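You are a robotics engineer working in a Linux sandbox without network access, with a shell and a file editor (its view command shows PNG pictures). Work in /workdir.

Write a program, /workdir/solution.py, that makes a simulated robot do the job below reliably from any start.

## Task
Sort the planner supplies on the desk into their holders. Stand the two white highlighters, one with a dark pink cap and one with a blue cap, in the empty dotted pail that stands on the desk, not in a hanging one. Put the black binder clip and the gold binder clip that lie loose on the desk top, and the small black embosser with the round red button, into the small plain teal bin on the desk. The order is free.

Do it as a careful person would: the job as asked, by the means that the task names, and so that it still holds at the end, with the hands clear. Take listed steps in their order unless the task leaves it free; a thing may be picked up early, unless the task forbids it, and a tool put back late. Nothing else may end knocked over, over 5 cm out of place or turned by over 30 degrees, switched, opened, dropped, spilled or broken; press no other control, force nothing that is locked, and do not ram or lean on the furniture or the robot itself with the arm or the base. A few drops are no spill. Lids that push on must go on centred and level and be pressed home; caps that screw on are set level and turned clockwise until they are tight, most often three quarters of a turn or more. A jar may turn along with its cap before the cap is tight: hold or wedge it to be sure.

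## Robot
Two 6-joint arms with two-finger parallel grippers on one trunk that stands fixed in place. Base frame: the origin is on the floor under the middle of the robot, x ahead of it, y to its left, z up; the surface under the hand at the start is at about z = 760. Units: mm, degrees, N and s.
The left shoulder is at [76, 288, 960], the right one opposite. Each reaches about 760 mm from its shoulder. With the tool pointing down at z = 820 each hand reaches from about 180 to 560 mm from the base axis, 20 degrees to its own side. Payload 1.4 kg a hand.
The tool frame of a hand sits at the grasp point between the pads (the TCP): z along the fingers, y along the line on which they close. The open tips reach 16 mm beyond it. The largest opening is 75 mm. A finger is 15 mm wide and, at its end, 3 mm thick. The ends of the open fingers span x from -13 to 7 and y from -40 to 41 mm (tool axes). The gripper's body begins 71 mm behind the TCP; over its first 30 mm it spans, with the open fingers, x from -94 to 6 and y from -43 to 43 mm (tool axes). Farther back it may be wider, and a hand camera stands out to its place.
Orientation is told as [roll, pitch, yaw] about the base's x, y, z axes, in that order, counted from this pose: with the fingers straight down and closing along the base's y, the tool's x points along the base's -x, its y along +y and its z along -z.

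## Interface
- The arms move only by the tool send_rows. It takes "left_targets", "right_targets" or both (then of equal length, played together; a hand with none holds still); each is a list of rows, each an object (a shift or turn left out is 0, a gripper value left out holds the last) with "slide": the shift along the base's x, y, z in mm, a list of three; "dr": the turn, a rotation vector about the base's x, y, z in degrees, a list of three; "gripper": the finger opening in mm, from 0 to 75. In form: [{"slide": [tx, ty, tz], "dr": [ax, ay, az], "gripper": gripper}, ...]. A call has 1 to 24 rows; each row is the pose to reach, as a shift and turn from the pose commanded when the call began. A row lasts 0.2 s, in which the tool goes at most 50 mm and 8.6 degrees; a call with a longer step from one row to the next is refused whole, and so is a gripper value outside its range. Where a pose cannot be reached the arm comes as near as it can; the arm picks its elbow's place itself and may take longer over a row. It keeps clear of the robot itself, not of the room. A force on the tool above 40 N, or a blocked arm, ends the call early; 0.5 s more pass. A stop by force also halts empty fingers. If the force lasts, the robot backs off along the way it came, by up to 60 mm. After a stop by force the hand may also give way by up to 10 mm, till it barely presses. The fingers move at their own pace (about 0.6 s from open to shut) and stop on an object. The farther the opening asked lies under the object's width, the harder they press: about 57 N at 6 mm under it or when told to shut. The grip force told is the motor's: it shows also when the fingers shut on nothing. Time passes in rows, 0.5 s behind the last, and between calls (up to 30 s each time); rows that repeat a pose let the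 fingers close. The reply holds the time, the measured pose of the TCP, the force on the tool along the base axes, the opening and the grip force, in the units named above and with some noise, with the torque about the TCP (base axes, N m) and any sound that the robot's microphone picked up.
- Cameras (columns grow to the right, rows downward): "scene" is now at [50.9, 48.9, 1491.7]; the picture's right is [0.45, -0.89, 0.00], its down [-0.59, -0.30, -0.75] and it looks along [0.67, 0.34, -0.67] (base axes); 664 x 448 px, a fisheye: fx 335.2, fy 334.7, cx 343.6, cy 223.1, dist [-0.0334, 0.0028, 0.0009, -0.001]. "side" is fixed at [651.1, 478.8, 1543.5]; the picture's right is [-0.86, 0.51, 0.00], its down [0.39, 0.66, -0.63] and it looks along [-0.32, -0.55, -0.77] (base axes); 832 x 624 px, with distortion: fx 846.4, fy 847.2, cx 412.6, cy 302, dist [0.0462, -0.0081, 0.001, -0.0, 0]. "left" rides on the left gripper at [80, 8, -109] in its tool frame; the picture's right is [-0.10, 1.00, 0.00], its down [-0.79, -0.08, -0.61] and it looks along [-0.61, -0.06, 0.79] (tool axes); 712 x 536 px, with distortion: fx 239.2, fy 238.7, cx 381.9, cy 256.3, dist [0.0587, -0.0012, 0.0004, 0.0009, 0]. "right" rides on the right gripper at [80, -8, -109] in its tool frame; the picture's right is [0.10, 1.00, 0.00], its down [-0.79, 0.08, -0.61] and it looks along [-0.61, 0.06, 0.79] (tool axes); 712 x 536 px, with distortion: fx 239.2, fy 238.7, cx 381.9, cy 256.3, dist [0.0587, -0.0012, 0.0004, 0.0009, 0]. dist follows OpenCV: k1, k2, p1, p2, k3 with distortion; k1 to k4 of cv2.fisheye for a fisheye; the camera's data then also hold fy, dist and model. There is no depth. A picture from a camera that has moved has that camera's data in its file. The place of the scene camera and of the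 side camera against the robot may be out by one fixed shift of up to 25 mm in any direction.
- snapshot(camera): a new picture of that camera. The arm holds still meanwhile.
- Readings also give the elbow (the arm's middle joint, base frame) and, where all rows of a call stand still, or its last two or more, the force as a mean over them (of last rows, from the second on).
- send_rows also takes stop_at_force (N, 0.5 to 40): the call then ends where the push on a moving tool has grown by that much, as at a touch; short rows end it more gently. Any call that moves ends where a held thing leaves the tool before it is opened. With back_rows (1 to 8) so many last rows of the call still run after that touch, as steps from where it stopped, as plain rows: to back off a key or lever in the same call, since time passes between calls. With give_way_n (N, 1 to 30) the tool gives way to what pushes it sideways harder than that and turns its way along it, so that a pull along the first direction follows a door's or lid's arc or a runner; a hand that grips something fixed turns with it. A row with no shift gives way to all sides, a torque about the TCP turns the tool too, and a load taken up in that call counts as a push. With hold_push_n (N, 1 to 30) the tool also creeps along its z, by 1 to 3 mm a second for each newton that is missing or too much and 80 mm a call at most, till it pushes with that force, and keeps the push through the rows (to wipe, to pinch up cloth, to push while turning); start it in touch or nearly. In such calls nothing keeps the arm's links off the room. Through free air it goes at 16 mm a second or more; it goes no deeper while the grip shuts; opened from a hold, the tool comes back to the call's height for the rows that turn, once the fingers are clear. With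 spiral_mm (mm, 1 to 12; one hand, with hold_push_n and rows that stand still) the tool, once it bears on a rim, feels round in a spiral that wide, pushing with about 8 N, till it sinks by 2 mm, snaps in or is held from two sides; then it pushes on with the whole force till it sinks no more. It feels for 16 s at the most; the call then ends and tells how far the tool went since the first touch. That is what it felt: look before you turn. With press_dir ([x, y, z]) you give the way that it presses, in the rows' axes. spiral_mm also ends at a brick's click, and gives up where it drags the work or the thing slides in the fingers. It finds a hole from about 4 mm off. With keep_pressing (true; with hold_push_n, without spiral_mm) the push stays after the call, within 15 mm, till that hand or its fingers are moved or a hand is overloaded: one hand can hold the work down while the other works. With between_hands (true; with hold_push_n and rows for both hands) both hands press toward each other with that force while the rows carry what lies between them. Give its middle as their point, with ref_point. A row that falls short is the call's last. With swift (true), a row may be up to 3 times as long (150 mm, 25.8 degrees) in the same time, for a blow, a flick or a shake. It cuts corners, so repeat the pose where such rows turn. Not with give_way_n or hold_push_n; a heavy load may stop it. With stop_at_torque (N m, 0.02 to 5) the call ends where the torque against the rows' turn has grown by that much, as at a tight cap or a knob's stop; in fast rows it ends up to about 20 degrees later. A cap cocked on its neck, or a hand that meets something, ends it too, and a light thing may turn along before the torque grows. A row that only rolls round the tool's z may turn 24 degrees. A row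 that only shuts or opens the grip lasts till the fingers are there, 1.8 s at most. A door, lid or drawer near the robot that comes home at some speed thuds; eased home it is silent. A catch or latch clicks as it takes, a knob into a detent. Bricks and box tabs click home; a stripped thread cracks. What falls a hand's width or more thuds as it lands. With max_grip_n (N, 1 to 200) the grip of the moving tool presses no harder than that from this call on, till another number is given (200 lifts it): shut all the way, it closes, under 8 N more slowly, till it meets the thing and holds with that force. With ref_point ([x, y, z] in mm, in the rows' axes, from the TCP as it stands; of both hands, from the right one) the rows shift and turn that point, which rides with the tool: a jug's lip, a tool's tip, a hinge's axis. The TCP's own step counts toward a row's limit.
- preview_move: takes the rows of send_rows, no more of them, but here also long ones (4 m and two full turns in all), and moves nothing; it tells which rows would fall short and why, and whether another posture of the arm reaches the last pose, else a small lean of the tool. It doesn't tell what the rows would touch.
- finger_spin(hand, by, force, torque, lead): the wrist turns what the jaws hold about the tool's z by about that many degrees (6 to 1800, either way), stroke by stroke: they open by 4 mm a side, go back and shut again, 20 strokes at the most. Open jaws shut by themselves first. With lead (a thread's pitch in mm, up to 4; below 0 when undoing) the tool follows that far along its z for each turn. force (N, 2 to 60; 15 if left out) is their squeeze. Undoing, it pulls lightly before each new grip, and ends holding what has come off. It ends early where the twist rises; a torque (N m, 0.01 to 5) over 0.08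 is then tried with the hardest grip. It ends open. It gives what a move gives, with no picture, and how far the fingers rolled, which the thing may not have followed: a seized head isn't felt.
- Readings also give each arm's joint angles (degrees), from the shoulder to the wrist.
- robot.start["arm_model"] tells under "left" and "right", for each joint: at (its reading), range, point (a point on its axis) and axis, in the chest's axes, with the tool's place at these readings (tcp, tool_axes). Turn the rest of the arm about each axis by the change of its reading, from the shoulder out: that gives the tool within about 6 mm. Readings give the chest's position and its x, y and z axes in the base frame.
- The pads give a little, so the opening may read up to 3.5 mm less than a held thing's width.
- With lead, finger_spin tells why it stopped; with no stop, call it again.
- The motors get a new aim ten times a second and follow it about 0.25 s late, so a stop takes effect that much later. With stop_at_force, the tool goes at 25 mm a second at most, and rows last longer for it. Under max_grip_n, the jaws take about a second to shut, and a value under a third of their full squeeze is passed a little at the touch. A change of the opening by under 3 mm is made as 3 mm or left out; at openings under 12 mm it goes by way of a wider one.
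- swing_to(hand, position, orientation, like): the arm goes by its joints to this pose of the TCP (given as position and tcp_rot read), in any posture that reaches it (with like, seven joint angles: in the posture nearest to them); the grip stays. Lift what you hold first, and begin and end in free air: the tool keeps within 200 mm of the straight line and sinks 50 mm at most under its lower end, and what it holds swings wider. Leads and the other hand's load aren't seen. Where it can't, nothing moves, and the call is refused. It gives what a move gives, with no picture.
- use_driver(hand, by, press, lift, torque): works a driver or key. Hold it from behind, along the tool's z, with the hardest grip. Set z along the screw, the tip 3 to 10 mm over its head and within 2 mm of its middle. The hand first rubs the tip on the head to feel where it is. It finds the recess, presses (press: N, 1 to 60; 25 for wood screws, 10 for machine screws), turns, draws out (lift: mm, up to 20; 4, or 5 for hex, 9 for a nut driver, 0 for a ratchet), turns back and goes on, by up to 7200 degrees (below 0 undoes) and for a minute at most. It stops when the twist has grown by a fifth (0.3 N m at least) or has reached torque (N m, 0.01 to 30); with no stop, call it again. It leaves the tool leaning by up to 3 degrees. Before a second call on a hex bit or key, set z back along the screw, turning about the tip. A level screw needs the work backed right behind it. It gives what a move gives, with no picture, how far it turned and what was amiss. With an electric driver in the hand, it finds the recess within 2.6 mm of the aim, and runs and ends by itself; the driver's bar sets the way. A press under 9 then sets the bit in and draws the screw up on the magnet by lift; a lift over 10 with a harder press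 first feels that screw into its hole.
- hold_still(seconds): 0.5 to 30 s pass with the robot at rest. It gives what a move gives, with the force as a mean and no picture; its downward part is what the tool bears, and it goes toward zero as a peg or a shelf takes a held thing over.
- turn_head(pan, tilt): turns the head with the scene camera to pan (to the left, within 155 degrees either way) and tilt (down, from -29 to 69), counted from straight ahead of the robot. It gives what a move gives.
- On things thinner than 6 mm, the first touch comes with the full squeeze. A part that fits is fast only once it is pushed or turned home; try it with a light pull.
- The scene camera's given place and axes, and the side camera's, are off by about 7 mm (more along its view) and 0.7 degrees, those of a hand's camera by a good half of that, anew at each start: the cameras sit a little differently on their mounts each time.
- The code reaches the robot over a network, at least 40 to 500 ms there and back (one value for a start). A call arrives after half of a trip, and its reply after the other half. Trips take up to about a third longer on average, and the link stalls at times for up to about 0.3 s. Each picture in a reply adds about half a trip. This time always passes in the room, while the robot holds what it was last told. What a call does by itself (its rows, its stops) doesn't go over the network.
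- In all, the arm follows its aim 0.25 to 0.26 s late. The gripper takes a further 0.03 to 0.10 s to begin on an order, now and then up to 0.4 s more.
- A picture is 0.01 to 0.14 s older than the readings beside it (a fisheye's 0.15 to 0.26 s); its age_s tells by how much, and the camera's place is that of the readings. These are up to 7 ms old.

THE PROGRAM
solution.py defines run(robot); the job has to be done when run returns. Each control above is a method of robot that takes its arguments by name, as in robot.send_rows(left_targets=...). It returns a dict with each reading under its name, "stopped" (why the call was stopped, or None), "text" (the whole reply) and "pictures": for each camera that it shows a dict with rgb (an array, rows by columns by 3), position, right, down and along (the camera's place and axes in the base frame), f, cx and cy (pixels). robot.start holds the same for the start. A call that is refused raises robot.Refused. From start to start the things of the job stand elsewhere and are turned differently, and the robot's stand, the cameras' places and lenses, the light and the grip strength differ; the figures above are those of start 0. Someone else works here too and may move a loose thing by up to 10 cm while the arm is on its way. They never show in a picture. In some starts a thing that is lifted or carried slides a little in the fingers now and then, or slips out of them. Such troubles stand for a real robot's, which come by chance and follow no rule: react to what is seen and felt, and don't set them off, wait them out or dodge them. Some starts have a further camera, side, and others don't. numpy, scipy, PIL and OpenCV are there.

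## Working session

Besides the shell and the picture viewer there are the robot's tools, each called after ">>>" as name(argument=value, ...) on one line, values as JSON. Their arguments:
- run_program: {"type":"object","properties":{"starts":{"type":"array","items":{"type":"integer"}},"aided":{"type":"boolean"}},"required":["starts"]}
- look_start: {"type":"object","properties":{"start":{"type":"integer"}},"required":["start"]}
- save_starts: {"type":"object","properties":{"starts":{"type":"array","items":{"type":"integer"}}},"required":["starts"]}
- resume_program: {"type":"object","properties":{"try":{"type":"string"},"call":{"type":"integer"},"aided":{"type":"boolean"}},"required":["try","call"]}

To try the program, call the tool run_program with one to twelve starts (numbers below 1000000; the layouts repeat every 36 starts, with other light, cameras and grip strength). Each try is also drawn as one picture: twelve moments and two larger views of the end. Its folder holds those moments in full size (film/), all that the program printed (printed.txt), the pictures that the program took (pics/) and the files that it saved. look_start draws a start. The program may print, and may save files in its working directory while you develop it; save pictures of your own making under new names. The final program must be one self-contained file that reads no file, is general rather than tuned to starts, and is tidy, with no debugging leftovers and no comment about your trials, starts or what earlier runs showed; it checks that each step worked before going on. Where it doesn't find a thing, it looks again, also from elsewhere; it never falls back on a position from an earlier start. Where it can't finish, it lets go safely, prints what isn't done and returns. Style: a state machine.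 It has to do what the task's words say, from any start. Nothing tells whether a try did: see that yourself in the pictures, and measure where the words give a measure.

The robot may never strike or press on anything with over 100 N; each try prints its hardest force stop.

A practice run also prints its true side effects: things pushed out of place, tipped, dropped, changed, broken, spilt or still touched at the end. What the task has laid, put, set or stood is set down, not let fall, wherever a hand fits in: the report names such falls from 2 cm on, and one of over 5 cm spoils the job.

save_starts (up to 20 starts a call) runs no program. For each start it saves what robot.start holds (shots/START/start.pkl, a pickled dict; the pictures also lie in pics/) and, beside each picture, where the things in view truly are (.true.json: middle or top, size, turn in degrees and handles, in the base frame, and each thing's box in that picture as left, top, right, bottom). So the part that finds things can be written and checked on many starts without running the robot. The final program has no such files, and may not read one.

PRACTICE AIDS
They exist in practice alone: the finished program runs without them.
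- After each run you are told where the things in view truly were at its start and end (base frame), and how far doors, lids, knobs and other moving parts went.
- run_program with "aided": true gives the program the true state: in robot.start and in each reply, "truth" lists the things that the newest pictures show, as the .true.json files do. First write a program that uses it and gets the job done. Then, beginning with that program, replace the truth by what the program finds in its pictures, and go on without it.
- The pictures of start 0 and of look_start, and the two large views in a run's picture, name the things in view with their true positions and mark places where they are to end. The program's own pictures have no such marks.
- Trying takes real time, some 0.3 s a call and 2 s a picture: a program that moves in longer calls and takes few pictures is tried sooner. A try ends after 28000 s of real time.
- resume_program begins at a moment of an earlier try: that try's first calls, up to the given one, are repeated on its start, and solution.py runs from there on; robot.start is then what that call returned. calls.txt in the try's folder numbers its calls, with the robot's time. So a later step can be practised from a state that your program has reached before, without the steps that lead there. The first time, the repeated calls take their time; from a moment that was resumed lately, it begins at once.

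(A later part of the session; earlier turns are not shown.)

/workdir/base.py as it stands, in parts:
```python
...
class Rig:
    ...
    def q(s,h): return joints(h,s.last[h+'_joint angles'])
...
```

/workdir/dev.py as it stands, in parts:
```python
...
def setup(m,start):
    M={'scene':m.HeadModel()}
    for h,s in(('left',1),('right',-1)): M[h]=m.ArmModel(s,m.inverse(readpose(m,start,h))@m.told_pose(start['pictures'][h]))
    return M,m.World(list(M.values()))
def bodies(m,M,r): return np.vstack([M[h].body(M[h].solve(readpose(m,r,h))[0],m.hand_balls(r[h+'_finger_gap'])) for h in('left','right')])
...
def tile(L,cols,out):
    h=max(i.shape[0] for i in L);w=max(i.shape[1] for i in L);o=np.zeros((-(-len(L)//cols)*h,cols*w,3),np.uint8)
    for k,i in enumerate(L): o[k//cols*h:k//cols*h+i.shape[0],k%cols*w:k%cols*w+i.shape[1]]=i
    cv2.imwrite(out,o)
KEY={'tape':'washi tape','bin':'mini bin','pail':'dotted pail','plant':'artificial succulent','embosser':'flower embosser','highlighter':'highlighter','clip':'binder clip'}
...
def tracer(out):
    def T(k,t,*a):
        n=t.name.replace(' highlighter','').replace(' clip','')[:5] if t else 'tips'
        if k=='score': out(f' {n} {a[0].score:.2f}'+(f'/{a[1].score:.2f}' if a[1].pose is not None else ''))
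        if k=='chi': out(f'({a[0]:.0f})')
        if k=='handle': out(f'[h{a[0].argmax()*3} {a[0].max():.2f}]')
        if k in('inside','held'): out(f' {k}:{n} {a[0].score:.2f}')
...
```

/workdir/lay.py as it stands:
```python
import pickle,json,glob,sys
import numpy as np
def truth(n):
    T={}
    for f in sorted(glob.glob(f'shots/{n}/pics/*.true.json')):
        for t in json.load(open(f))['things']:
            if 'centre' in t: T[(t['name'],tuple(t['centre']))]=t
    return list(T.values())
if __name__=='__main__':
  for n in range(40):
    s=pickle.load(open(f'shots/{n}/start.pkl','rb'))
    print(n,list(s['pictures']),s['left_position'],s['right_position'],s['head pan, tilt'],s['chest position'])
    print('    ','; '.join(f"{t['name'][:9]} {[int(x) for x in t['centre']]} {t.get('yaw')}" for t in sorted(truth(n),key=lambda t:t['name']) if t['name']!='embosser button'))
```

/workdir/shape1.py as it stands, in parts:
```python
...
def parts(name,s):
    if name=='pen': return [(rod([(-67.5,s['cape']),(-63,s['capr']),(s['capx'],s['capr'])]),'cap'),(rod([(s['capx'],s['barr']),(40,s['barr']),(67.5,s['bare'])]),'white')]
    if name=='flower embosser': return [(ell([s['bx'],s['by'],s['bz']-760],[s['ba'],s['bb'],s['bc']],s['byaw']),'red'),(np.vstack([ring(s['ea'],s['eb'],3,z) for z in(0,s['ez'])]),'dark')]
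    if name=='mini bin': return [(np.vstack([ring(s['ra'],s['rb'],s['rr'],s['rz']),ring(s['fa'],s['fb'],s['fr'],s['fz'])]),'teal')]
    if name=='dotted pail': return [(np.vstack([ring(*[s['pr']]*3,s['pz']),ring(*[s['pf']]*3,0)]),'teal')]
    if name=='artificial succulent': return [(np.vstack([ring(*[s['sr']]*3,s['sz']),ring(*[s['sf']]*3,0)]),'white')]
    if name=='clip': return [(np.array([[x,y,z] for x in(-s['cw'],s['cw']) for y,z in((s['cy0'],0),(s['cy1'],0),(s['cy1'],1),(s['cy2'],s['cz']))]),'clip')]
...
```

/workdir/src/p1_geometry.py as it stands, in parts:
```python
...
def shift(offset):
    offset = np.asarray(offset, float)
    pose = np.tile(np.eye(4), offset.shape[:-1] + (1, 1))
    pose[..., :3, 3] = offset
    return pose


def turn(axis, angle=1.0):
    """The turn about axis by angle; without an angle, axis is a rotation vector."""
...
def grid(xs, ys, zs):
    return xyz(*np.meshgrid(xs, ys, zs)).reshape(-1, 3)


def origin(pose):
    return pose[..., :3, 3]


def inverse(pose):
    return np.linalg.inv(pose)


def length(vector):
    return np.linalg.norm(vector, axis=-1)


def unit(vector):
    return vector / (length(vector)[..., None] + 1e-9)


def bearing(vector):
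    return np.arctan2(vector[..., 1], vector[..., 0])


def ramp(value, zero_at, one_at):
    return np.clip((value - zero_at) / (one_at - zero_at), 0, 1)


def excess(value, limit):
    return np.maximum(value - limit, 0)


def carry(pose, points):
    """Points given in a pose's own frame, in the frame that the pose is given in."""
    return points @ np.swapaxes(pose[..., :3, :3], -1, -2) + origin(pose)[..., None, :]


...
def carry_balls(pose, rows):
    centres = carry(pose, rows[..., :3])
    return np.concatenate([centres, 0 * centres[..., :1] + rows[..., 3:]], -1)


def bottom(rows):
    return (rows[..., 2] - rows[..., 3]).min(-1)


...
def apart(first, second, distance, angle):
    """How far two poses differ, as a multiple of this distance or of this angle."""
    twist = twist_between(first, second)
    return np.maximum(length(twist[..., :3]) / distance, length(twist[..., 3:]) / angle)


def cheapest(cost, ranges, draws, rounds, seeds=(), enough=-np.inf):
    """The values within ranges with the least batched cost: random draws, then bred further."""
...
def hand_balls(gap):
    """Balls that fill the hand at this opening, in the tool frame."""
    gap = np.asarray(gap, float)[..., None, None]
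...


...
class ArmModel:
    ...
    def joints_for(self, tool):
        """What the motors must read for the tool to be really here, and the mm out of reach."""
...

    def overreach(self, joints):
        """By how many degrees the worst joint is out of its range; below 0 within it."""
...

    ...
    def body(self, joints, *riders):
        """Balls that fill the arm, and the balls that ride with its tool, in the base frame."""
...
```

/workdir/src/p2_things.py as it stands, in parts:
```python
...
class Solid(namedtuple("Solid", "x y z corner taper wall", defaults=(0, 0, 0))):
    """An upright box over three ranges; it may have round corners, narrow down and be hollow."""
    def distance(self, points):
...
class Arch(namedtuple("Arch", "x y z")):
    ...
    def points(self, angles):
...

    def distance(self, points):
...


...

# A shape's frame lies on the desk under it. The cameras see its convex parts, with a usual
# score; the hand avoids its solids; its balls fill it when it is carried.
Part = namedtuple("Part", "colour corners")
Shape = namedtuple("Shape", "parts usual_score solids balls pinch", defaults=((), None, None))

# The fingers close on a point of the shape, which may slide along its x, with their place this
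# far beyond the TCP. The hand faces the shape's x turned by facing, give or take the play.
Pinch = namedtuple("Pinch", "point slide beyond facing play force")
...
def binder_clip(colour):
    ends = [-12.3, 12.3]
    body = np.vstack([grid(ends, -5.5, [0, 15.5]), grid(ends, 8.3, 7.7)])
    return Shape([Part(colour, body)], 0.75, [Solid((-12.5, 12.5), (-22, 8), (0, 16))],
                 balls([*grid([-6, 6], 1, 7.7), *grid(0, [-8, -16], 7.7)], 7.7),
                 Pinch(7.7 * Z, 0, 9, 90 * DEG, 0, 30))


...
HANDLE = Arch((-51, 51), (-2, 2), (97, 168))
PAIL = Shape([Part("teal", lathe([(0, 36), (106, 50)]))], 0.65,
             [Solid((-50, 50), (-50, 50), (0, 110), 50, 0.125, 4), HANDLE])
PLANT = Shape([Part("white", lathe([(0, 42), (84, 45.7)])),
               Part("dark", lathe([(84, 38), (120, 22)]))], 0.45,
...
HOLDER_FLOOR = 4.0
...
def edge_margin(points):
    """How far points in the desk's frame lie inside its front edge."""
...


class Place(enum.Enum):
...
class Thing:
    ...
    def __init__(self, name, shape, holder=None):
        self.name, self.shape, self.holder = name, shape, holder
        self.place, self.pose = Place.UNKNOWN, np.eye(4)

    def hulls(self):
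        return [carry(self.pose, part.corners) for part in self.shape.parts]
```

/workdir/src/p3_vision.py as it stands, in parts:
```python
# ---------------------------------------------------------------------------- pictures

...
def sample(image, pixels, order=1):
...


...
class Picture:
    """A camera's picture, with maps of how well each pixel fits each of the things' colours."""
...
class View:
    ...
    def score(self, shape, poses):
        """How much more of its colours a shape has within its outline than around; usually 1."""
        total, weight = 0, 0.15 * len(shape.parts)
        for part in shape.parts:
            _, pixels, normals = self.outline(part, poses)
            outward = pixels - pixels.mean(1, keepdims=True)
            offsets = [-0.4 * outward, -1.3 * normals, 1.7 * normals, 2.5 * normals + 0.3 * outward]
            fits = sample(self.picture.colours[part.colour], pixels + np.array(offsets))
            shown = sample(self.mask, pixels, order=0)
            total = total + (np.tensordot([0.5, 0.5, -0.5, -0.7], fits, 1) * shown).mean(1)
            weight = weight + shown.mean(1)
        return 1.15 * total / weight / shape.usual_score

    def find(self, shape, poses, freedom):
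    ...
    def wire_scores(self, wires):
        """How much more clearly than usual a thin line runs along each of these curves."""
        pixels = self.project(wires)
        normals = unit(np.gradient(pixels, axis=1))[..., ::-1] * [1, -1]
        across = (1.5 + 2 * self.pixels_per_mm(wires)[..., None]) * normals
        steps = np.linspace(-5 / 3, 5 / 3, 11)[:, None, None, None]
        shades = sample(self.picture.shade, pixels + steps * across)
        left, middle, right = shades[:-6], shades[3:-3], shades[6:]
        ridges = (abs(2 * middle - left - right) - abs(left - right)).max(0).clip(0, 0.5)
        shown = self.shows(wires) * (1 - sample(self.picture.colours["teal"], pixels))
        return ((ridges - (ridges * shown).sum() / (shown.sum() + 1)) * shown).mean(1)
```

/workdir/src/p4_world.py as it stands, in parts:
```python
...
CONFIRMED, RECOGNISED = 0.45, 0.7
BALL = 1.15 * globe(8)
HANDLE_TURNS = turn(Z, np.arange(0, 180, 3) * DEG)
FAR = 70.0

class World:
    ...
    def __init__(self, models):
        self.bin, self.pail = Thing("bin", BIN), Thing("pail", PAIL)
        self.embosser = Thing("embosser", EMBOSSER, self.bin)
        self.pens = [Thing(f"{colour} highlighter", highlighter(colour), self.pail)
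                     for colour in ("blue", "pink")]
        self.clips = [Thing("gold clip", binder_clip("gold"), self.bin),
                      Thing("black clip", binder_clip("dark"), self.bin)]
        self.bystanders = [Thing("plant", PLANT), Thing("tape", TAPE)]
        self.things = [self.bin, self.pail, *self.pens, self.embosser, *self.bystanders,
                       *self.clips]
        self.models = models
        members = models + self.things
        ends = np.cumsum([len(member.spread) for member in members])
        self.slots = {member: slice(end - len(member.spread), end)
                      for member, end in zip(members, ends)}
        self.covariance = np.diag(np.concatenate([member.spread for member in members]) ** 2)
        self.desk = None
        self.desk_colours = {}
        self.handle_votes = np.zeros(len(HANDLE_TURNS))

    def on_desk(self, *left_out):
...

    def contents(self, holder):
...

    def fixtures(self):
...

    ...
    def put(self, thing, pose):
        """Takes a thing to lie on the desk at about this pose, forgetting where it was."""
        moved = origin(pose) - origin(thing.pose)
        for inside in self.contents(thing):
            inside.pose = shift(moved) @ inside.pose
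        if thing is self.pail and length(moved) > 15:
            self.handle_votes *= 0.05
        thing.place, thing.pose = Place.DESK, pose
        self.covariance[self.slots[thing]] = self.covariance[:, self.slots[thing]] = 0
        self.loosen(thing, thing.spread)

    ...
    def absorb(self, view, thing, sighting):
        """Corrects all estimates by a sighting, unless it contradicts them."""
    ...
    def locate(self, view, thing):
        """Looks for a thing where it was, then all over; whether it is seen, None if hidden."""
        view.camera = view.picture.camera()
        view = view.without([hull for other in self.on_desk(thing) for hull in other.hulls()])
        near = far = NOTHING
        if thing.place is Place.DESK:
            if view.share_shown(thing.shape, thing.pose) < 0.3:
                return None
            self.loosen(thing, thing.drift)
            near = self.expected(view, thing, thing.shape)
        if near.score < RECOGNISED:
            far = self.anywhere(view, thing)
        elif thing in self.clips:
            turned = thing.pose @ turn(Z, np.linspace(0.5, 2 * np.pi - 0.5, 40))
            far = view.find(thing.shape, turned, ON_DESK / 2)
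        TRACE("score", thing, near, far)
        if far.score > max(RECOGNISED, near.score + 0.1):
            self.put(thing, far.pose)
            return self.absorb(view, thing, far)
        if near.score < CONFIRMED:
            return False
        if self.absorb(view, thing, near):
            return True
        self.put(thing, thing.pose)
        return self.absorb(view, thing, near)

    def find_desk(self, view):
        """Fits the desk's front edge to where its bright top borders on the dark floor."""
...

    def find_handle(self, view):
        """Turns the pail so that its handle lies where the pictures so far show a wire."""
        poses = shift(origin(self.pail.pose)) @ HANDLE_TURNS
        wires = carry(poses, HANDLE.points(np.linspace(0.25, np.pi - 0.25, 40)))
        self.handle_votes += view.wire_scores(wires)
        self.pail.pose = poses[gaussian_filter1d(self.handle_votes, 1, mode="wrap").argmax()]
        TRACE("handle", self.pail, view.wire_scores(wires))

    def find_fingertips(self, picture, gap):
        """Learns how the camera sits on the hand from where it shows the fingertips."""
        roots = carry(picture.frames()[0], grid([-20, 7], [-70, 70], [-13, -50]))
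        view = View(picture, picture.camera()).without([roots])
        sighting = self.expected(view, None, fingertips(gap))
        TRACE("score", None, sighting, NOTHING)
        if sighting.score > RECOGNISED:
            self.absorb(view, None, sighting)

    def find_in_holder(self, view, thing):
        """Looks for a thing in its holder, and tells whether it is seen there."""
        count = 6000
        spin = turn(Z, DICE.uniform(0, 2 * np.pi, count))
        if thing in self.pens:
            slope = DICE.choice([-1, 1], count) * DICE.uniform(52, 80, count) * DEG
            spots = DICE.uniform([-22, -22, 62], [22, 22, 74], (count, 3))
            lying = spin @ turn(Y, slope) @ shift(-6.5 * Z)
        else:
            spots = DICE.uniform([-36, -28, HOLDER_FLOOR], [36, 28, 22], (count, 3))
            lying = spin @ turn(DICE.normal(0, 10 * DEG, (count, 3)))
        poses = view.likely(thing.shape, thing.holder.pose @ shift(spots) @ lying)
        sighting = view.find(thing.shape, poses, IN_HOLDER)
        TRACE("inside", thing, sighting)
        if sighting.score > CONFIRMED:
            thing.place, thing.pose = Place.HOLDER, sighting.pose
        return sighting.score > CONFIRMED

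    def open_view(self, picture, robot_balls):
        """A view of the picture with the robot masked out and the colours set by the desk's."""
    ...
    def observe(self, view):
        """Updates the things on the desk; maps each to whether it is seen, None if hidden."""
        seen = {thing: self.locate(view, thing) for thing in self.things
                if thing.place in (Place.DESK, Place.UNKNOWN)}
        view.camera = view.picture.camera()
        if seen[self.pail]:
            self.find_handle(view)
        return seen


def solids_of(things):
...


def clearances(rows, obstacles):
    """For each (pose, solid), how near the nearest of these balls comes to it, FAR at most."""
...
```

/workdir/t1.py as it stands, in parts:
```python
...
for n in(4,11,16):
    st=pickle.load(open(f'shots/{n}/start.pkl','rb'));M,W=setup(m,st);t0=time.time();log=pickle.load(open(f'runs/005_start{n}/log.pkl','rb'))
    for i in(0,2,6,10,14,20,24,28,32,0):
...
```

```bash
cd /workdir; python3 - <<'E'
import re
s=open('src/p2_things.py').read()
s=s.replace('''# A shape's frame lies on the desk under it. The cameras see its convex parts, with a usual
# score; the hand avoids its solids; its balls fill it when it is carried.
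Part = namedtuple("Part", "colour corners")
Shape = namedtuple("Shape", "parts usual_score solids balls pinch", defaults=((), None, None))
''','''# A shape's frame lies on the desk under it. The cameras see its convex parts, with a usual
# score; the hand avoids its solids; its balls fill it when it is carried. If its parts look
# alike at several even turns, its thin wires tell these apart.
Part = namedtuple("Part", "colour corners")
Shape = namedtuple("Shape", "parts usual_score solids balls pinch turns wires",
                   defaults=((), None, None, 1, None))
''')
s=s.replace('''    return Shape([Part(colour, body)], 0.75,''','''    levers = np.linspace(grid([-4.5, 4.5], -10, [2, 13]), grid([-4.5, 4.5], -22, [2, 13]), 8, axis=1)
    return Shape([Part(colour, body)], 0.75,''')
s=s.replace("Pinch(7.7 * Z, 0, 9, 90 * DEG, 0, 30))","Pinch(7.7 * Z, 0, 9, 90 * DEG, 0, 30), turns=2, wires=levers)")
s=s.replace('''0.65,
             [Solid((-50, 50), (-50, 50), (0, 110), 50, 0.125, 4), HANDLE])''','''0.58,
             [Solid((-50, 50), (-50, 50), (0, 110), 50, 0.125, 4), HANDLE],
             turns=120, wires=HANDLE.points(np.linspace(0.25, np.pi - 0.25, 40))[None])''')
s=s.replace('''        self.place, self.pose = Place.UNKNOWN, np.eye(4)
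''','''        self.place, self.pose = Place.UNKNOWN, np.eye(4)
        self.turn_votes = np.zeros(shape.turns)
''')
open('src/p2_things.py','w').write(s)
s=open('src/p4_world.py').read()
s=s.replace("HANDLE_TURNS = turn(Z, np.arange(0, 180, 3) * DEG)\n","").replace("        self.handle_votes = np.zeros(len(HANDLE_TURNS))\n","")
s=s.replace('''        moved = origin(pose) - origin(thing.pose)
        for inside in self.contents(thing):
            inside.pose = shift(moved) @ inside.pose
        if thing is self.pail and length(moved) > 15:
            self.handle_votes *= 0.05
''','''        for inside in self.contents(thing):
            inside.pose = shift(origin(pose) - origin(thing.pose)) @ inside.pose
        turns = bearing((inverse(thing.pose) @ pose)[:3, 0]) / (2 * np.pi) * thing.shape.turns
        still_valid = 1 if length(origin(pose) - origin(thing.pose)) < 15 else 0.05
        thing.turn_votes = still_valid * np.roll(thing.turn_votes, -round(turns))
''')
a=s.index("    def find_handle");b=s.index("    def find_fingertips")
s=s[:a]+'''    def find_wires(self, view, thing):
        """Turns a thing so that its wires lie where the pictures so far show thin lines."""
        poses = thing.pose @ turn(Z, np.linspace(0, 2 * np.pi, thing.shape.turns, endpoint=False))
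        wires = carry(poses[:, None], thing.shape.wires)
        thing.turn_votes += view.wire_scores(wires).mean(1)
        TRACE("handle", thing, view.wire_scores(wires).mean(1))
        best = thing.turn_votes.argmax()
        thing.pose, thing.turn_votes = poses[best], np.roll(thing.turn_votes, -best)

'''+s[b:]
s=s.replace('''        if seen[self.pail]:
            self.find_handle(view)
''','''        for thing in self.things:
            if seen.get(thing) and thing.shape.turns > 1:
                self.find_wires(view, thing)
''')
s=s.replace('''        if sighting.score > RECOGNISED:
            self.absorb(view, None''','''        if sighting.score > CONFIRMED:
            self.absorb(view, None''')
s=s.replace("turned = thing.pose @ turn(Z, np.linspace(0.5, 2 * np.pi - 0.5, 40))","turned = thing.pose @ turn(Z, np.linspace(-90, 90, 30) * DEG)")
open('src/p4_world.py','w').write(s)
s=open('src/p3_vision.py').read()
s=s.replace("np.gradient(pixels, axis=1)","np.gradient(pixels, axis=-2)").replace('''        steps = np.linspace(-5 / 3, 5 / 3, 11)[:, None, None, None]
        shades = sample(self.picture.shade, pixels + steps * across)
''','''        shades = sample(self.picture.shade, pixels + np.multiply.outer(np.arange(-5, 6) / 3, across))
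''').replace("* shown).mean(1)\n\n\n","* shown).mean(-1)\n\n\n")
open('src/p3_vision.py','w').write(s)
s=open('dev.py').read()
s=s.replace("out(f'[h{a[0].argmax()*3} {a[0].max():.2f}]')","out(f'[{n[0]}{a[0].argmax()*3%180} {a[0].max():.2f}]')")
open('dev.py','w').write(s)
E
cat > src/p5_plan.py <<'E'
# ---------------------------------------------------------------------------- planning

# A straight stroke of the tool from hover to end, made with or ending in this finger gap.
Stroke = namedtuple("Stroke", "hover end gap")
Plan = namedtuple("Plan", "cost stroke values")
AFFORDABLE = 5.0
LET_GO = 9.0


def crowding(room, wanted):
    """The cost of clearances: small while they are below wanted, steep once they near a touch."""
    return excess(1, room / wanted).clip(0, 1) ** 2 + excess(3, room)


def desk_room(rows):
    """The clearance of balls over the desk; small ones count as clear even when they touch it."""
    return (rows[..., 2] - 1.25 * rows[..., 3]).min(-1) - DESK_Z + 10


def strain(model, joints):
    """The cost of joints near or beyond the ends of their ranges."""
    return crowding(3 - model.overreach(joints), 15)


def reach_cost(model, tools):
    joints, short = model.joints_for(tools)
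    return joints, strain(model, joints) + short


def pinch_width(shape, held):
    return np.ptp(carry(held, shape.parts[0].corners)[..., 1], axis=-1)


def swept(model, stroke, stations, *riders):
    """The balls of arm, hand and load at stations along a stroke, and the cost of reaching it."""
    joints, cost = reach_cost(model, np.array([stroke.end, stroke.hover]))
    end, hover = model.body(joints, hand_balls(stroke.gap), *riders)
    return end + np.multiply.outer(stations, hover - end), cost.max(0)


class Pickup:
    """The ways for one arm to grip a thing, facing it from one side, as a range of values."""

    def __init__(self, world, model, thing, side):
        self.model, self.thing, self.side, pinch = model, thing, side, thing.shape.pinch
        self.obstacles = world.fixtures() + solids_of(world.on_desk(thing))
        self.ranges = [(-pinch.play, pinch.play), (-25 * DEG, 65 * DEG), (-15 * DEG, 15 * DEG),
                       (-pinch.slide, pinch.slide), (-40 * DEG, 70 * DEG), (16, 28)]

    def rate(self, values):
        """The strokes for a batch of values, and their costs."""
        skew, pitch, roll, slide, slant, slack = values.T
        shape, pose, pinch = self.thing.shape, self.thing.pose, self.thing.shape.pinch
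        upright = turn(Z, bearing(pose[:3, 0]) + pinch.facing + self.side + skew) @ turn(X, roll)
        end = (shift(carry(pose, pinch.point + xyz(slide, 0, 0))) @ upright @ turn(Y, -pitch)
               @ DOWN @ shift(-pinch.beyond * Z))
        gap = np.minimum(pinch_width(shape, inverse(end) @ pose) + slack, 75)
        rise = excess(DESK_Z + 0.5, bottom(carry_balls(end, hand_balls(gap)[:, :-len(PALM)])))
        end = shift(xyz(0, 0, rise)) @ end
        stroke = Stroke(shift(75 * (upright @ turn(Y, -slant))[:, :3, 2]) @ end, end, gap)
        rows, cost = swept(self.model, stroke, [0, 0.25, 0.6, 1])
        room = clearances(rows, self.obstacles)
        cost += crowding(room.min(1), 18).sum(0) + crowding(room[:, -1].min(0), 35)
        cost += crowding(desk_room(rows[0]), 10) + (rise / 4) ** 2
        cost += 0.4 * np.sin(2 * skew) ** 2 + 0.15 * np.sin(skew) ** 2 + (28 - slack) ** 2 / 600
        return stroke, cost + 0.3 * pitch**2 + 4 * roll**2 + 0.2 * slant**2


class SetDown:
    """The ways for one arm to set a thing down in a holder, or with none on the desk."""

    def __init__(self, world, model, thing, holder):
        self.world, self.model, self.thing, self.holder = world, model, thing, holder
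        self.obstacles = world.fixtures() + solids_of(world.on_desk(thing))
        self.neighbours = world.contents(holder) if holder else []
        if holder is None:
            self.floor, lean, drop, sidestep, self.rise = world.desk, 0, (1, 1), 0, 60
            area = [(60, 260), (-380, 120)]
        elif holder is world.pail:
            lean, drop, sidestep, self.rise = 22 * DEG, (4, 10), 45, 135
            self.floor, area = holder.pose @ shift(HOLDER_FLOOR * Z), [(-32, 32)] * 2
        else:
            lean, drop, sidestep, self.rise = (28 if thing in world.clips else 7) * DEG, (3, 40), 0, 90
            self.floor, area = holder.pose @ shift(HOLDER_FLOOR * Z), [(-35, 35)] * 2
        self.ranges = [(-np.pi, np.pi), (-lean, lean), (-lean, lean), *area, drop,
                       (-sidestep, sidestep), (-sidestep, sidestep)]

    def levelled(self, held):
        """The attitude of the tool, nearest to straight down, that has the load the right way up."""
        up = held[..., :3, 2]
        if self.holder is self.world.pail:
            up = held[..., :3, 0] * np.where(inverse(held)[..., :1, 3] < 0, -1, 1)
        elif self.holder and self.thing in self.world.clips:
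            up = -Z
        up = up @ DOWN[:3, :3]
        return turn(unit(np.cross(up, Z)), np.arccos(up[..., 2].clip(-1, 1))) @ DOWN

    def rate(self, values, held):
        """The strokes for a batch of values, given the load's pose in the tool frame, and costs."""
        heading, roll, pitch, x, y, drop, back, aside = values.T
        spot = carry(self.floor, xyz(x, y, drop))
        facing = turn(Z, bearing(spot - self.model.foot) + heading)
        attitude = facing @ turn(X, roll) @ turn(Y, -pitch) @ self.levelled(held)
        load = carry_balls(held, self.thing.shape.balls)
        hanging = carry_balls(attitude, load)
        end = shift(spot - xyz(*hanging[..., :2].mean(1).T, bottom(hanging))) @ attitude
        hover = shift(origin(facing @ shift(xyz(back, aside, self.rise)))) @ end
        stroke = Stroke(hover, end, pinch_width(self.thing.shape, held) + LET_GO + 0 * drop)
        rows, cost = swept(self.model, stroke, [0, 0.1, 0.22, 0.36, 0.5, 0.65, 0.8, 1], load)
        room = clearances(rows, self.obstacles)
        cost += crowding(room.min(1), 16 if self.holder else 60).sum(0)
        cost += 0.5 * crowding(room[:, -1].min(0), 30) + crowding(desk_room(rows[0]), 10)
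        cost += 0.3 * crowding(clearances(rows, solids_of(self.neighbours)).min(1), 6).sum(0).clip(0, 4)
        cost += 0.03 * heading**2 + 0.6 * (roll**2 + pitch**2) + (drop / 30) ** 2
        return stroke, cost + self.liking(end @ held, spot)

    def liking(self, pose, spot):
        """Keeps one end of the bin free for the embosser, and a relay within easy reach."""
        if self.holder is None:
            return (length(spot[:, :2] - [360, 0.3 * self.model.foot[1]]) / 150) ** 2
        if self.thing not in self.world.clips:
            return 0
        along = (inverse(self.floor) @ pose)[:, 0, 3]
        taken = sum((inverse(self.floor) @ other.pose)[0, 3] * (1 if other in self.world.clips else -2)
                    for other in self.neighbours)
        return (30 - (along * np.sign(taken) if self.neighbours else abs(along))) / 60


def single(stroke):
    return Stroke(*(item[0] for item in stroke))


def plan_pickup(world, model, thing, holder):
    """The best grip for one arm that also lets it set the thing down afterwards."""
    plans, set_down = [], SetDown(world, model, thing, holder)
    for side in (0, np.pi):
        pickup = Pickup(world, model, thing, side)
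        count = len(pickup.ranges)

        def cost(values, pickup=pickup):
            stroke, first = pickup.rate(values[:, :count])
            return first + set_down.rate(values[:, count:], inverse(stroke.end) @ thing.pose)[1]

        values, least = cheapest(cost, pickup.ranges + set_down.ranges, 600, 22)
        plans.append(Plan(least, single(pickup.rate(values[None, :count])[0]), values[count:]))
        TRACE("plan", thing, least, values, pickup.rate(values[None, :count])[1][0])
    return min(plans, key=lambda plan: plan.cost)


def plan_set_down(world, model, thing, holder, held, seeds, near=None):
    """The best stroke that sets the load down; with near, one that begins close to that pose."""
    set_down = SetDown(world, model, thing, holder)

    def cost(values):
        stroke, total = set_down.rate(values, held)
        return total if near is None else total + np.minimum(apart(stroke.hover, near, 150, 1), 0.5)

    values, least = cheapest(cost, set_down.ranges, 500, 16, seeds)
    return Plan(least, single(set_down.rate(values[None], held)[0]), values)


def plan_view(world, model, riders, spot, heading, pitch, distance):
    """Joints from which the hand camera sees a spot, as near to the wished stance as is safe."""
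    obstacles = world.fixtures() + solids_of(world.on_desk())
    sight_line = np.linspace(0.2, 1, 14)

    def pose(values):
        turned, tilted, far, ahead = values.T
        attitude = turn(Z, bearing(spot - model.foot) + turned) @ turn(Y, -tilted) @ DOWN
        in_tool = origin(model.mount) + xyz(far * np.sin(ahead), 0, far * np.cos(ahead))
        return shift(spot) @ attitude @ shift(-in_tool)

    def cost(values):
        joints, total = reach_cost(model, pose(values))
        rows = model.body(joints, *riders)
        room = np.minimum(clearances(rows, obstacles).min(0), desk_room(rows))
        rays = spot + sight_line[:, None] * (origin(pose(values) @ model.mount) - spot)[:, None]
        blocked = clearances(np.pad(rays, [(0, 0), (0, 0), (0, 1)]), obstacles).min(0)
        off = (values - [heading, pitch, distance, -0.1]) / [1.5, 1, 200, 0.5]
        return total + 2 * crowding(room - 25, 35) + ramp(blocked, 20, 0) + (off**2).sum(1)

    ranges = [(-2, 2), (-20 * DEG, 80 * DEG), (190, 480), (-0.3, 0.05)]
    return model.joints_for(pose(cheapest(cost, ranges, 300, 6)[0][None])[0])[0]


def plan_way(world, model, riders, start, goal):
    """Joints along a smooth way from start to goal, and by how many mm it cuts into anything."""
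    along = np.linspace(0, 1, 29)
    along = (along - 0.1 * np.sin(2 * np.pi * along))[:, None]
    bulges = np.hstack([along * (1 - along) ** 5 * 15, (along * (1 - along)) ** 2 * 16,
                        along**5 * (1 - along) * 15])
    obstacles = world.fixtures() + solids_of(world.on_desk() + world.contents(world.pail))

    def way(values):
        bends = np.pad(values.reshape(-1, 3, 4), [(0, 0), (0, 0), (0, 2)])
        bends[..., 2:4] -= np.diff(np.pad(bends[..., 1:3], [(0, 0), (0, 0), (0, 0)]), n=0)
        return start + along * (goal - start) + bulges @ bends

    def room(rows):
        least = np.minimum(clearances(rows, obstacles).min(0), desk_room(rows) - 10)
        given = least[:, :1] + 300 * along.T, least[:, -1:] + 300 * (1 - along.T)
        return least + excess(8, np.minimum(*given))

    def cost(values):
        joints = way(values)
        rows = model.body(joints, *riders)
        each = crowding(room(rows) - 5, 40) + 0.3 * strain(model, joints)
        if len(riders) > 1:
            load = carry(inverse(world.desk), rows[..., -len(riders[1]):, :3].mean(-2))
            each += 0.5 * ramp(edge_margin(load), 70, -70) + (excess(load[..., 2], 100) / 400) ** 2
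        return each.mean(1) + 0.3 * each[:, 2:-2].max(1) + 0.3 * (values**2).sum(1)

    seeds = np.linspace(0, 1, 100)[:, None] * DICE.uniform(-0.4, 0.4, (100, 12))
    joints = way(cheapest(cost, [(-0.7, 0.7)] * 12, 0, 9, [seeds], enough=0.03)[0])
    return joints[0], excess(0, room(model.body(joints, *riders)).min())


E
python3 - <<'E'
s=open('/workdir/src/p5_plan.py').read()
s=s.replace('''        bends = np.pad(values.reshape(-1, 3, 4), [(0, 0), (0, 0), (0, 2)])
        bends[..., 2:4] -= np.diff(np.pad(bends[..., 1:3], [(0, 0), (0, 0), (0, 0)]), n=0)
        return start + along * (goal - start) + bulges @ bends
''','''        return start + along * (goal - start) + bulges @ values.reshape(-1, 3, 4) @ DETOURS
''').replace("LET_GO = 9.0\n",'''LET_GO = 9.0

# Joint motions that bend a way: swing the arm, and tilt the upper arm, forearm or hand alone.
DETOURS = np.array([[1, 0, 0, 0, 0, 0], [0, 1, -1, 0, 0, 0], [0, 0, 1, -1, 0, 0],
                    [0, 0, 0, 1, 0, 0]])
''')
open('/workdir/src/p5_plan.py','w').write(s)
E
cat > t2.py <<'E'
from dev import *
import lay
m=load(print);np.set_printoptions(precision=2)
def world(n):
    st=pickle.load(open(f'shots/{n}/start.pkl','rb'));M,W=setup(m,st);T=[t for t in lay.truth(n) if t['centre'][2]<860]
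    v=W.open_view(m.Picture(st['pictures']['scene'],M['scene']),bodies(m,M,st));m.LOG=lambda *a:0;W.find_desk(v)
    yaw=round(m.bearing(W.desk[:3,0])/(np.pi/4))*np.pi/4;su=[t for t in T if 'succ' in t['name']]
    W.desk=m.shift([*su[0]['centre'][:2],760])@m.turn(m.Z,yaw)@m.shift([-323,1,0]) if su else W.desk
    for t in W.things:
        c=[u for u in T if u['name']==KEY[t.name.split()[-1]]]
        if c: u=c[0];T.remove(u);W.put(t,m.shift([*u['centre'][:2],760])@m.turn(m.Z,u['yaw']*m.DEG)@m.shift([0,7*('clip' in t.name),0]))
    if W.pail.place!=m.Place.DESK: W.locate(v,W.pail)
    return M,W
if __name__=='__main__':
  for n in map(int,sys.argv[1:]):
    M,W=world(n);out=f'{n:2d}';t0=time.time()
    for t in W.clips+W.pens+[W.embosser]:
        if t.holder.place!=m.Place.DESK: continue
        R=[];m.TRACE=lambda k,t,*a:R.append(a)
        P={h:m.plan_pickup(W,M[h],t,t.holder) for h in('left','right')};h=min(P,key=lambda h:P[h].cost);p=P[h];r=min(R,key=lambda a:a[0])
        held=m.inverse(p.stroke.end)@t.pose;s=m.plan_set_down(W,M[h],t,t.holder,held,[p.values]);t.place=m.Place.HAND
        w,cut=m.plan_way(W,M[h],[m.hand_balls(20),m.carry_balls(held,t.shape.balls)],M[h].joints_for(p.stroke.hover)[0],M[h].joints_for(s.stroke.hover)[0])
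        room=m.clearances(m.swept(M[h],s.stroke,np.linspace(0,1,30),m.carry_balls(held,t.shape.balls))[0],m.solids_of([t.holder])).min()
        t.place=m.Place.HOLDER;t.pose=s.stroke.end@held
        if t in W.clips: t.pose=m.shift([*t.pose[:2,3],764])@m.turn(m.Z,m.bearing(t.pose[:3,0]))
        out+=f' |{t.name[:3]} {h[0]} {r[2]:.1f}+{p.cost-r[2]:.1f}>{s.cost:.1f} p{r[1][1]/m.DEG:.0f} d{s.values[5]:.0f} r{room:.0f}'+(f' CUT{cut:.0f}' if cut else '')
    print(out,f'{time.time()-t0:.0f}s',flush=True)
E
export OMP_NUM_THREADS=1; python3 t2.py 0 1 9 14 > a.txt & python3 t2.py 19 20 22 12; wait; cat a.txt; python3 t1.py | sed 's/array//g' | grep -o '\[[pgb][0-9].*\|^[0-9].*' | sed 's/.*plant//'
```

```text
19 |gol l 3.4+0.5>0.4 p41 d5 r13 |bla l 0.0+0.9>0.9 p-1 d20 r13 |blu r 0.4+0.1>0.1 p-7 d7 r14 |pin l 0.2+0.6>0.5 p20 d9 r8 |emb l 5.0+1.2>0.5 p59 d18 r13 13s
20 |gol l 0.1+0.6>0.6 p8 d8 r11 |bla l 0.1+0.9>0.8 p12 d19 r14 |blu r 0.4+0.4>0.3 p31 d9 r13 |pin r 0.1+0.1>0.1 p-16 d5 r14 |emb l 55.3+0.8>0.5 p43 d17 r11 12s
22 |gol l 0.1+0.6>0.6 p10 d8 r11 |bla l 0.0+1.0>0.9 p4 d19 r12 |blu r 0.7+0.5>0.2 p13 d10 r11 |pin r 0.1+0.2>0.2 p-4 d7 r12 |emb l 1.3+0.9>0.5 p59 d17 r11 10s
12 |gol r 0.6+0.9>0.6 p39 d9 r11 |bla r 0.0+0.7>0.7 p-0 d19 r9 |blu r 0.6+0.2>0.2 p-15 d6 r11 |pin l 0.6+1.4>1.3 p8 d8 r12 |emb r 0.9+0.6>0.6 p59 d17 r8 17s
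 0 |gol l 0.1+0.5>0.4 p17 d11 r9 |bla l 0.0+0.9>0.9 p-3 d19 r12 |blu l 2.0+211.4>206.8 p10 d7 r70 |pin l 3.3+211.1>210.7 p49 d6 r63 |emb r 127.5+1.0>0.5 p62 d20 r11 18s
 1 |gol l 28.2+1.1>0.3 p46 d11 r12 |bla l 0.6+0.8>0.7 p48 d20 r11 |blu r 2.2+97.9>96.7 p-12 d4 r-7 |pin r 46.9+99.3>99.1 p39 d7 r-8 |emb l 104.3+0.8>0.5 p60 d17 r13 19s
 9 |gol l 2.5+0.6>0.6 p18 d4 r10 |bla l 0.1+0.9>0.9 p5 d20 r13 |blu r 0.5+0.3>0.3 p38 d9 r13 |pin l 0.0+0.1>0.1 p-10 d6 r14 |emb r 0.9+0.7>0.6 p58 d18 r8 12s
14 |gol l 0.1+0.7>0.6 p0 d6 r10 |bla l 1.2+0.6>0.5 p37 d20 r13 |blu l 0.1+17.5>17.4 p-12 d4 r-8 |pin r 10.6+20.5>19.5 p-22 d4 r-8 |emb l 113.4+1.3>0.8 p54 d19 r7 18s
[p138 0.11][g0 0.00][b3 0.03]
[p27 0.03][g0 0.02][b0 0.06]
[p171 0.05][g0 0.08][b0 0.14]
[b0 0.08]
[p174 0.07][g0 0.04][b0 0.03]
[p3 0.14][g0 0.06][b0 0.02]
[p48 0.09][b0 0.13]
[p177 0.16][g0 0.16][b0 0.06]
[p177 0.17][g0 0.04][b0 0.01]
[p177 0.12][g0 0.00][b0 0.04]
', ([ -4.8,   8.2, -59.7])), ('tape', ([nan, nan, nan])), ('gold ', ([-4.9,  6.4,  0.8])), ('black', ([-4.3,  6.2,  0.8]))]
[p174 0.14][g3 0.03][b0 0.03]
[p102 0.06][g0 0.13][b0 0.02]
[p6 0.07][g0 0.10][b0 0.07]
[p30 0.05][g0 0.06][b0 0.14]
[p174 0.10][g0 0.06][b0 0.07]
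[p3 0.21][g0 0.15][b0 0.16]
[p177 0.21][g0 0.05][b0 0.21]
[p0 0.08][g0 0.10][b0 0.14]
[p0 0.25][g0 0.04][b0 0.06]
[p0 0.14][g0 0.04][b0 0.03]
', ([ 1.4,  8.4, 62. ])), ('tape', ([nan, nan, nan])), ('gold ', ([3.8, 5.6, 0.5])), ('black', ([1.7, 6.7, 0.8]))]
[p105 0.07][g0 0.01][b0 0.04]
[p177 0.07][g0 0.08][b0 0.18]
[p24 0.09][g0 0.10][b0 0.16]
[p165 0.03][g0 0.04][b0 0.16]
[p57 0.12][b0 0.14]
[p81 0.07][g0 0.12][b0 0.16]
[p39 0.13][b0 0.15]
[p3 0.14][g0 0.09][b0 0.13]
[p6 0.08][g0 0.09][b0 0.05]
[p177 0.09][g0 0.02][b0 0.02]
', ([  4.1,   2.3, 161.9])), ('tape', ([nan, nan, nan])), ('gold ', ([ 3.1,  3.3, 13.1])), ('black', ([4.9, 0.9, 0.5]))]
```

```bash
cd /workdir; cat >> dev.py <<'E'
def top(m,W,rows=(),label='',s=.9):
    im=np.full((int(620*s),int(700*s),3),255,np.uint8);px=lambda p:(int((380-p[1])*s),int((780-p[0])*s))
    g=m.grid(780-np.arange(im.shape[0])/s,380-np.arange(im.shape[1])/s,0).reshape(im.shape[1],im.shape[0],3).transpose(1,0,2)
    im[m.edge_margin(m.carry(m.inverse(W.desk),g))<0]=235
    for z,c in((766,200),(815,160),(868,110),(900,70),(922,30)):
        for P,so in W.fixtures()+m.solids_of(W.on_desk()): im[so.distance(m.carry(m.inverse(P),g+[0,0,z]))<.5]=c
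    for R,c in zip(rows,((0,0,255),(255,0,0),(0,160,0))):
        for r in R[6:]: cv2.circle(im,px(r),int(r[3]*s),c,1)
    cv2.putText(im,label,(5,im.shape[0]-10),0,.6,(0,0,200),2);return im
E
cat > tmp.py <<'E'
from t2 import *
L=[]
for n,k in((0,4),(1,4),(14,4),(20,4),(19,4),(14,2)):
    M,W=world(n);t=W.things[k]
    for u in W.clips+W.pens:
        if u is not t: u.place=m.Place.HAND
    P={h:m.plan_pickup(W,M[h],t,t.holder) for h in('left','right')};h=min(P,key=lambda h:P[h].cost);p=P[h]
    held=m.inverse(p.stroke.end)@t.pose;s=m.plan_set_down(W,M[h],t,t.holder,held,[p.values])
    L.append(top(m,W,[m.swept(M[h],q.stroke,[0])[0][0] for q in(p,s)],f'{n} {h} {p.cost:.1f}'))
tile(L,3,'v/a.png')
E
python3 tmp.py
```

```text
(no output)
```

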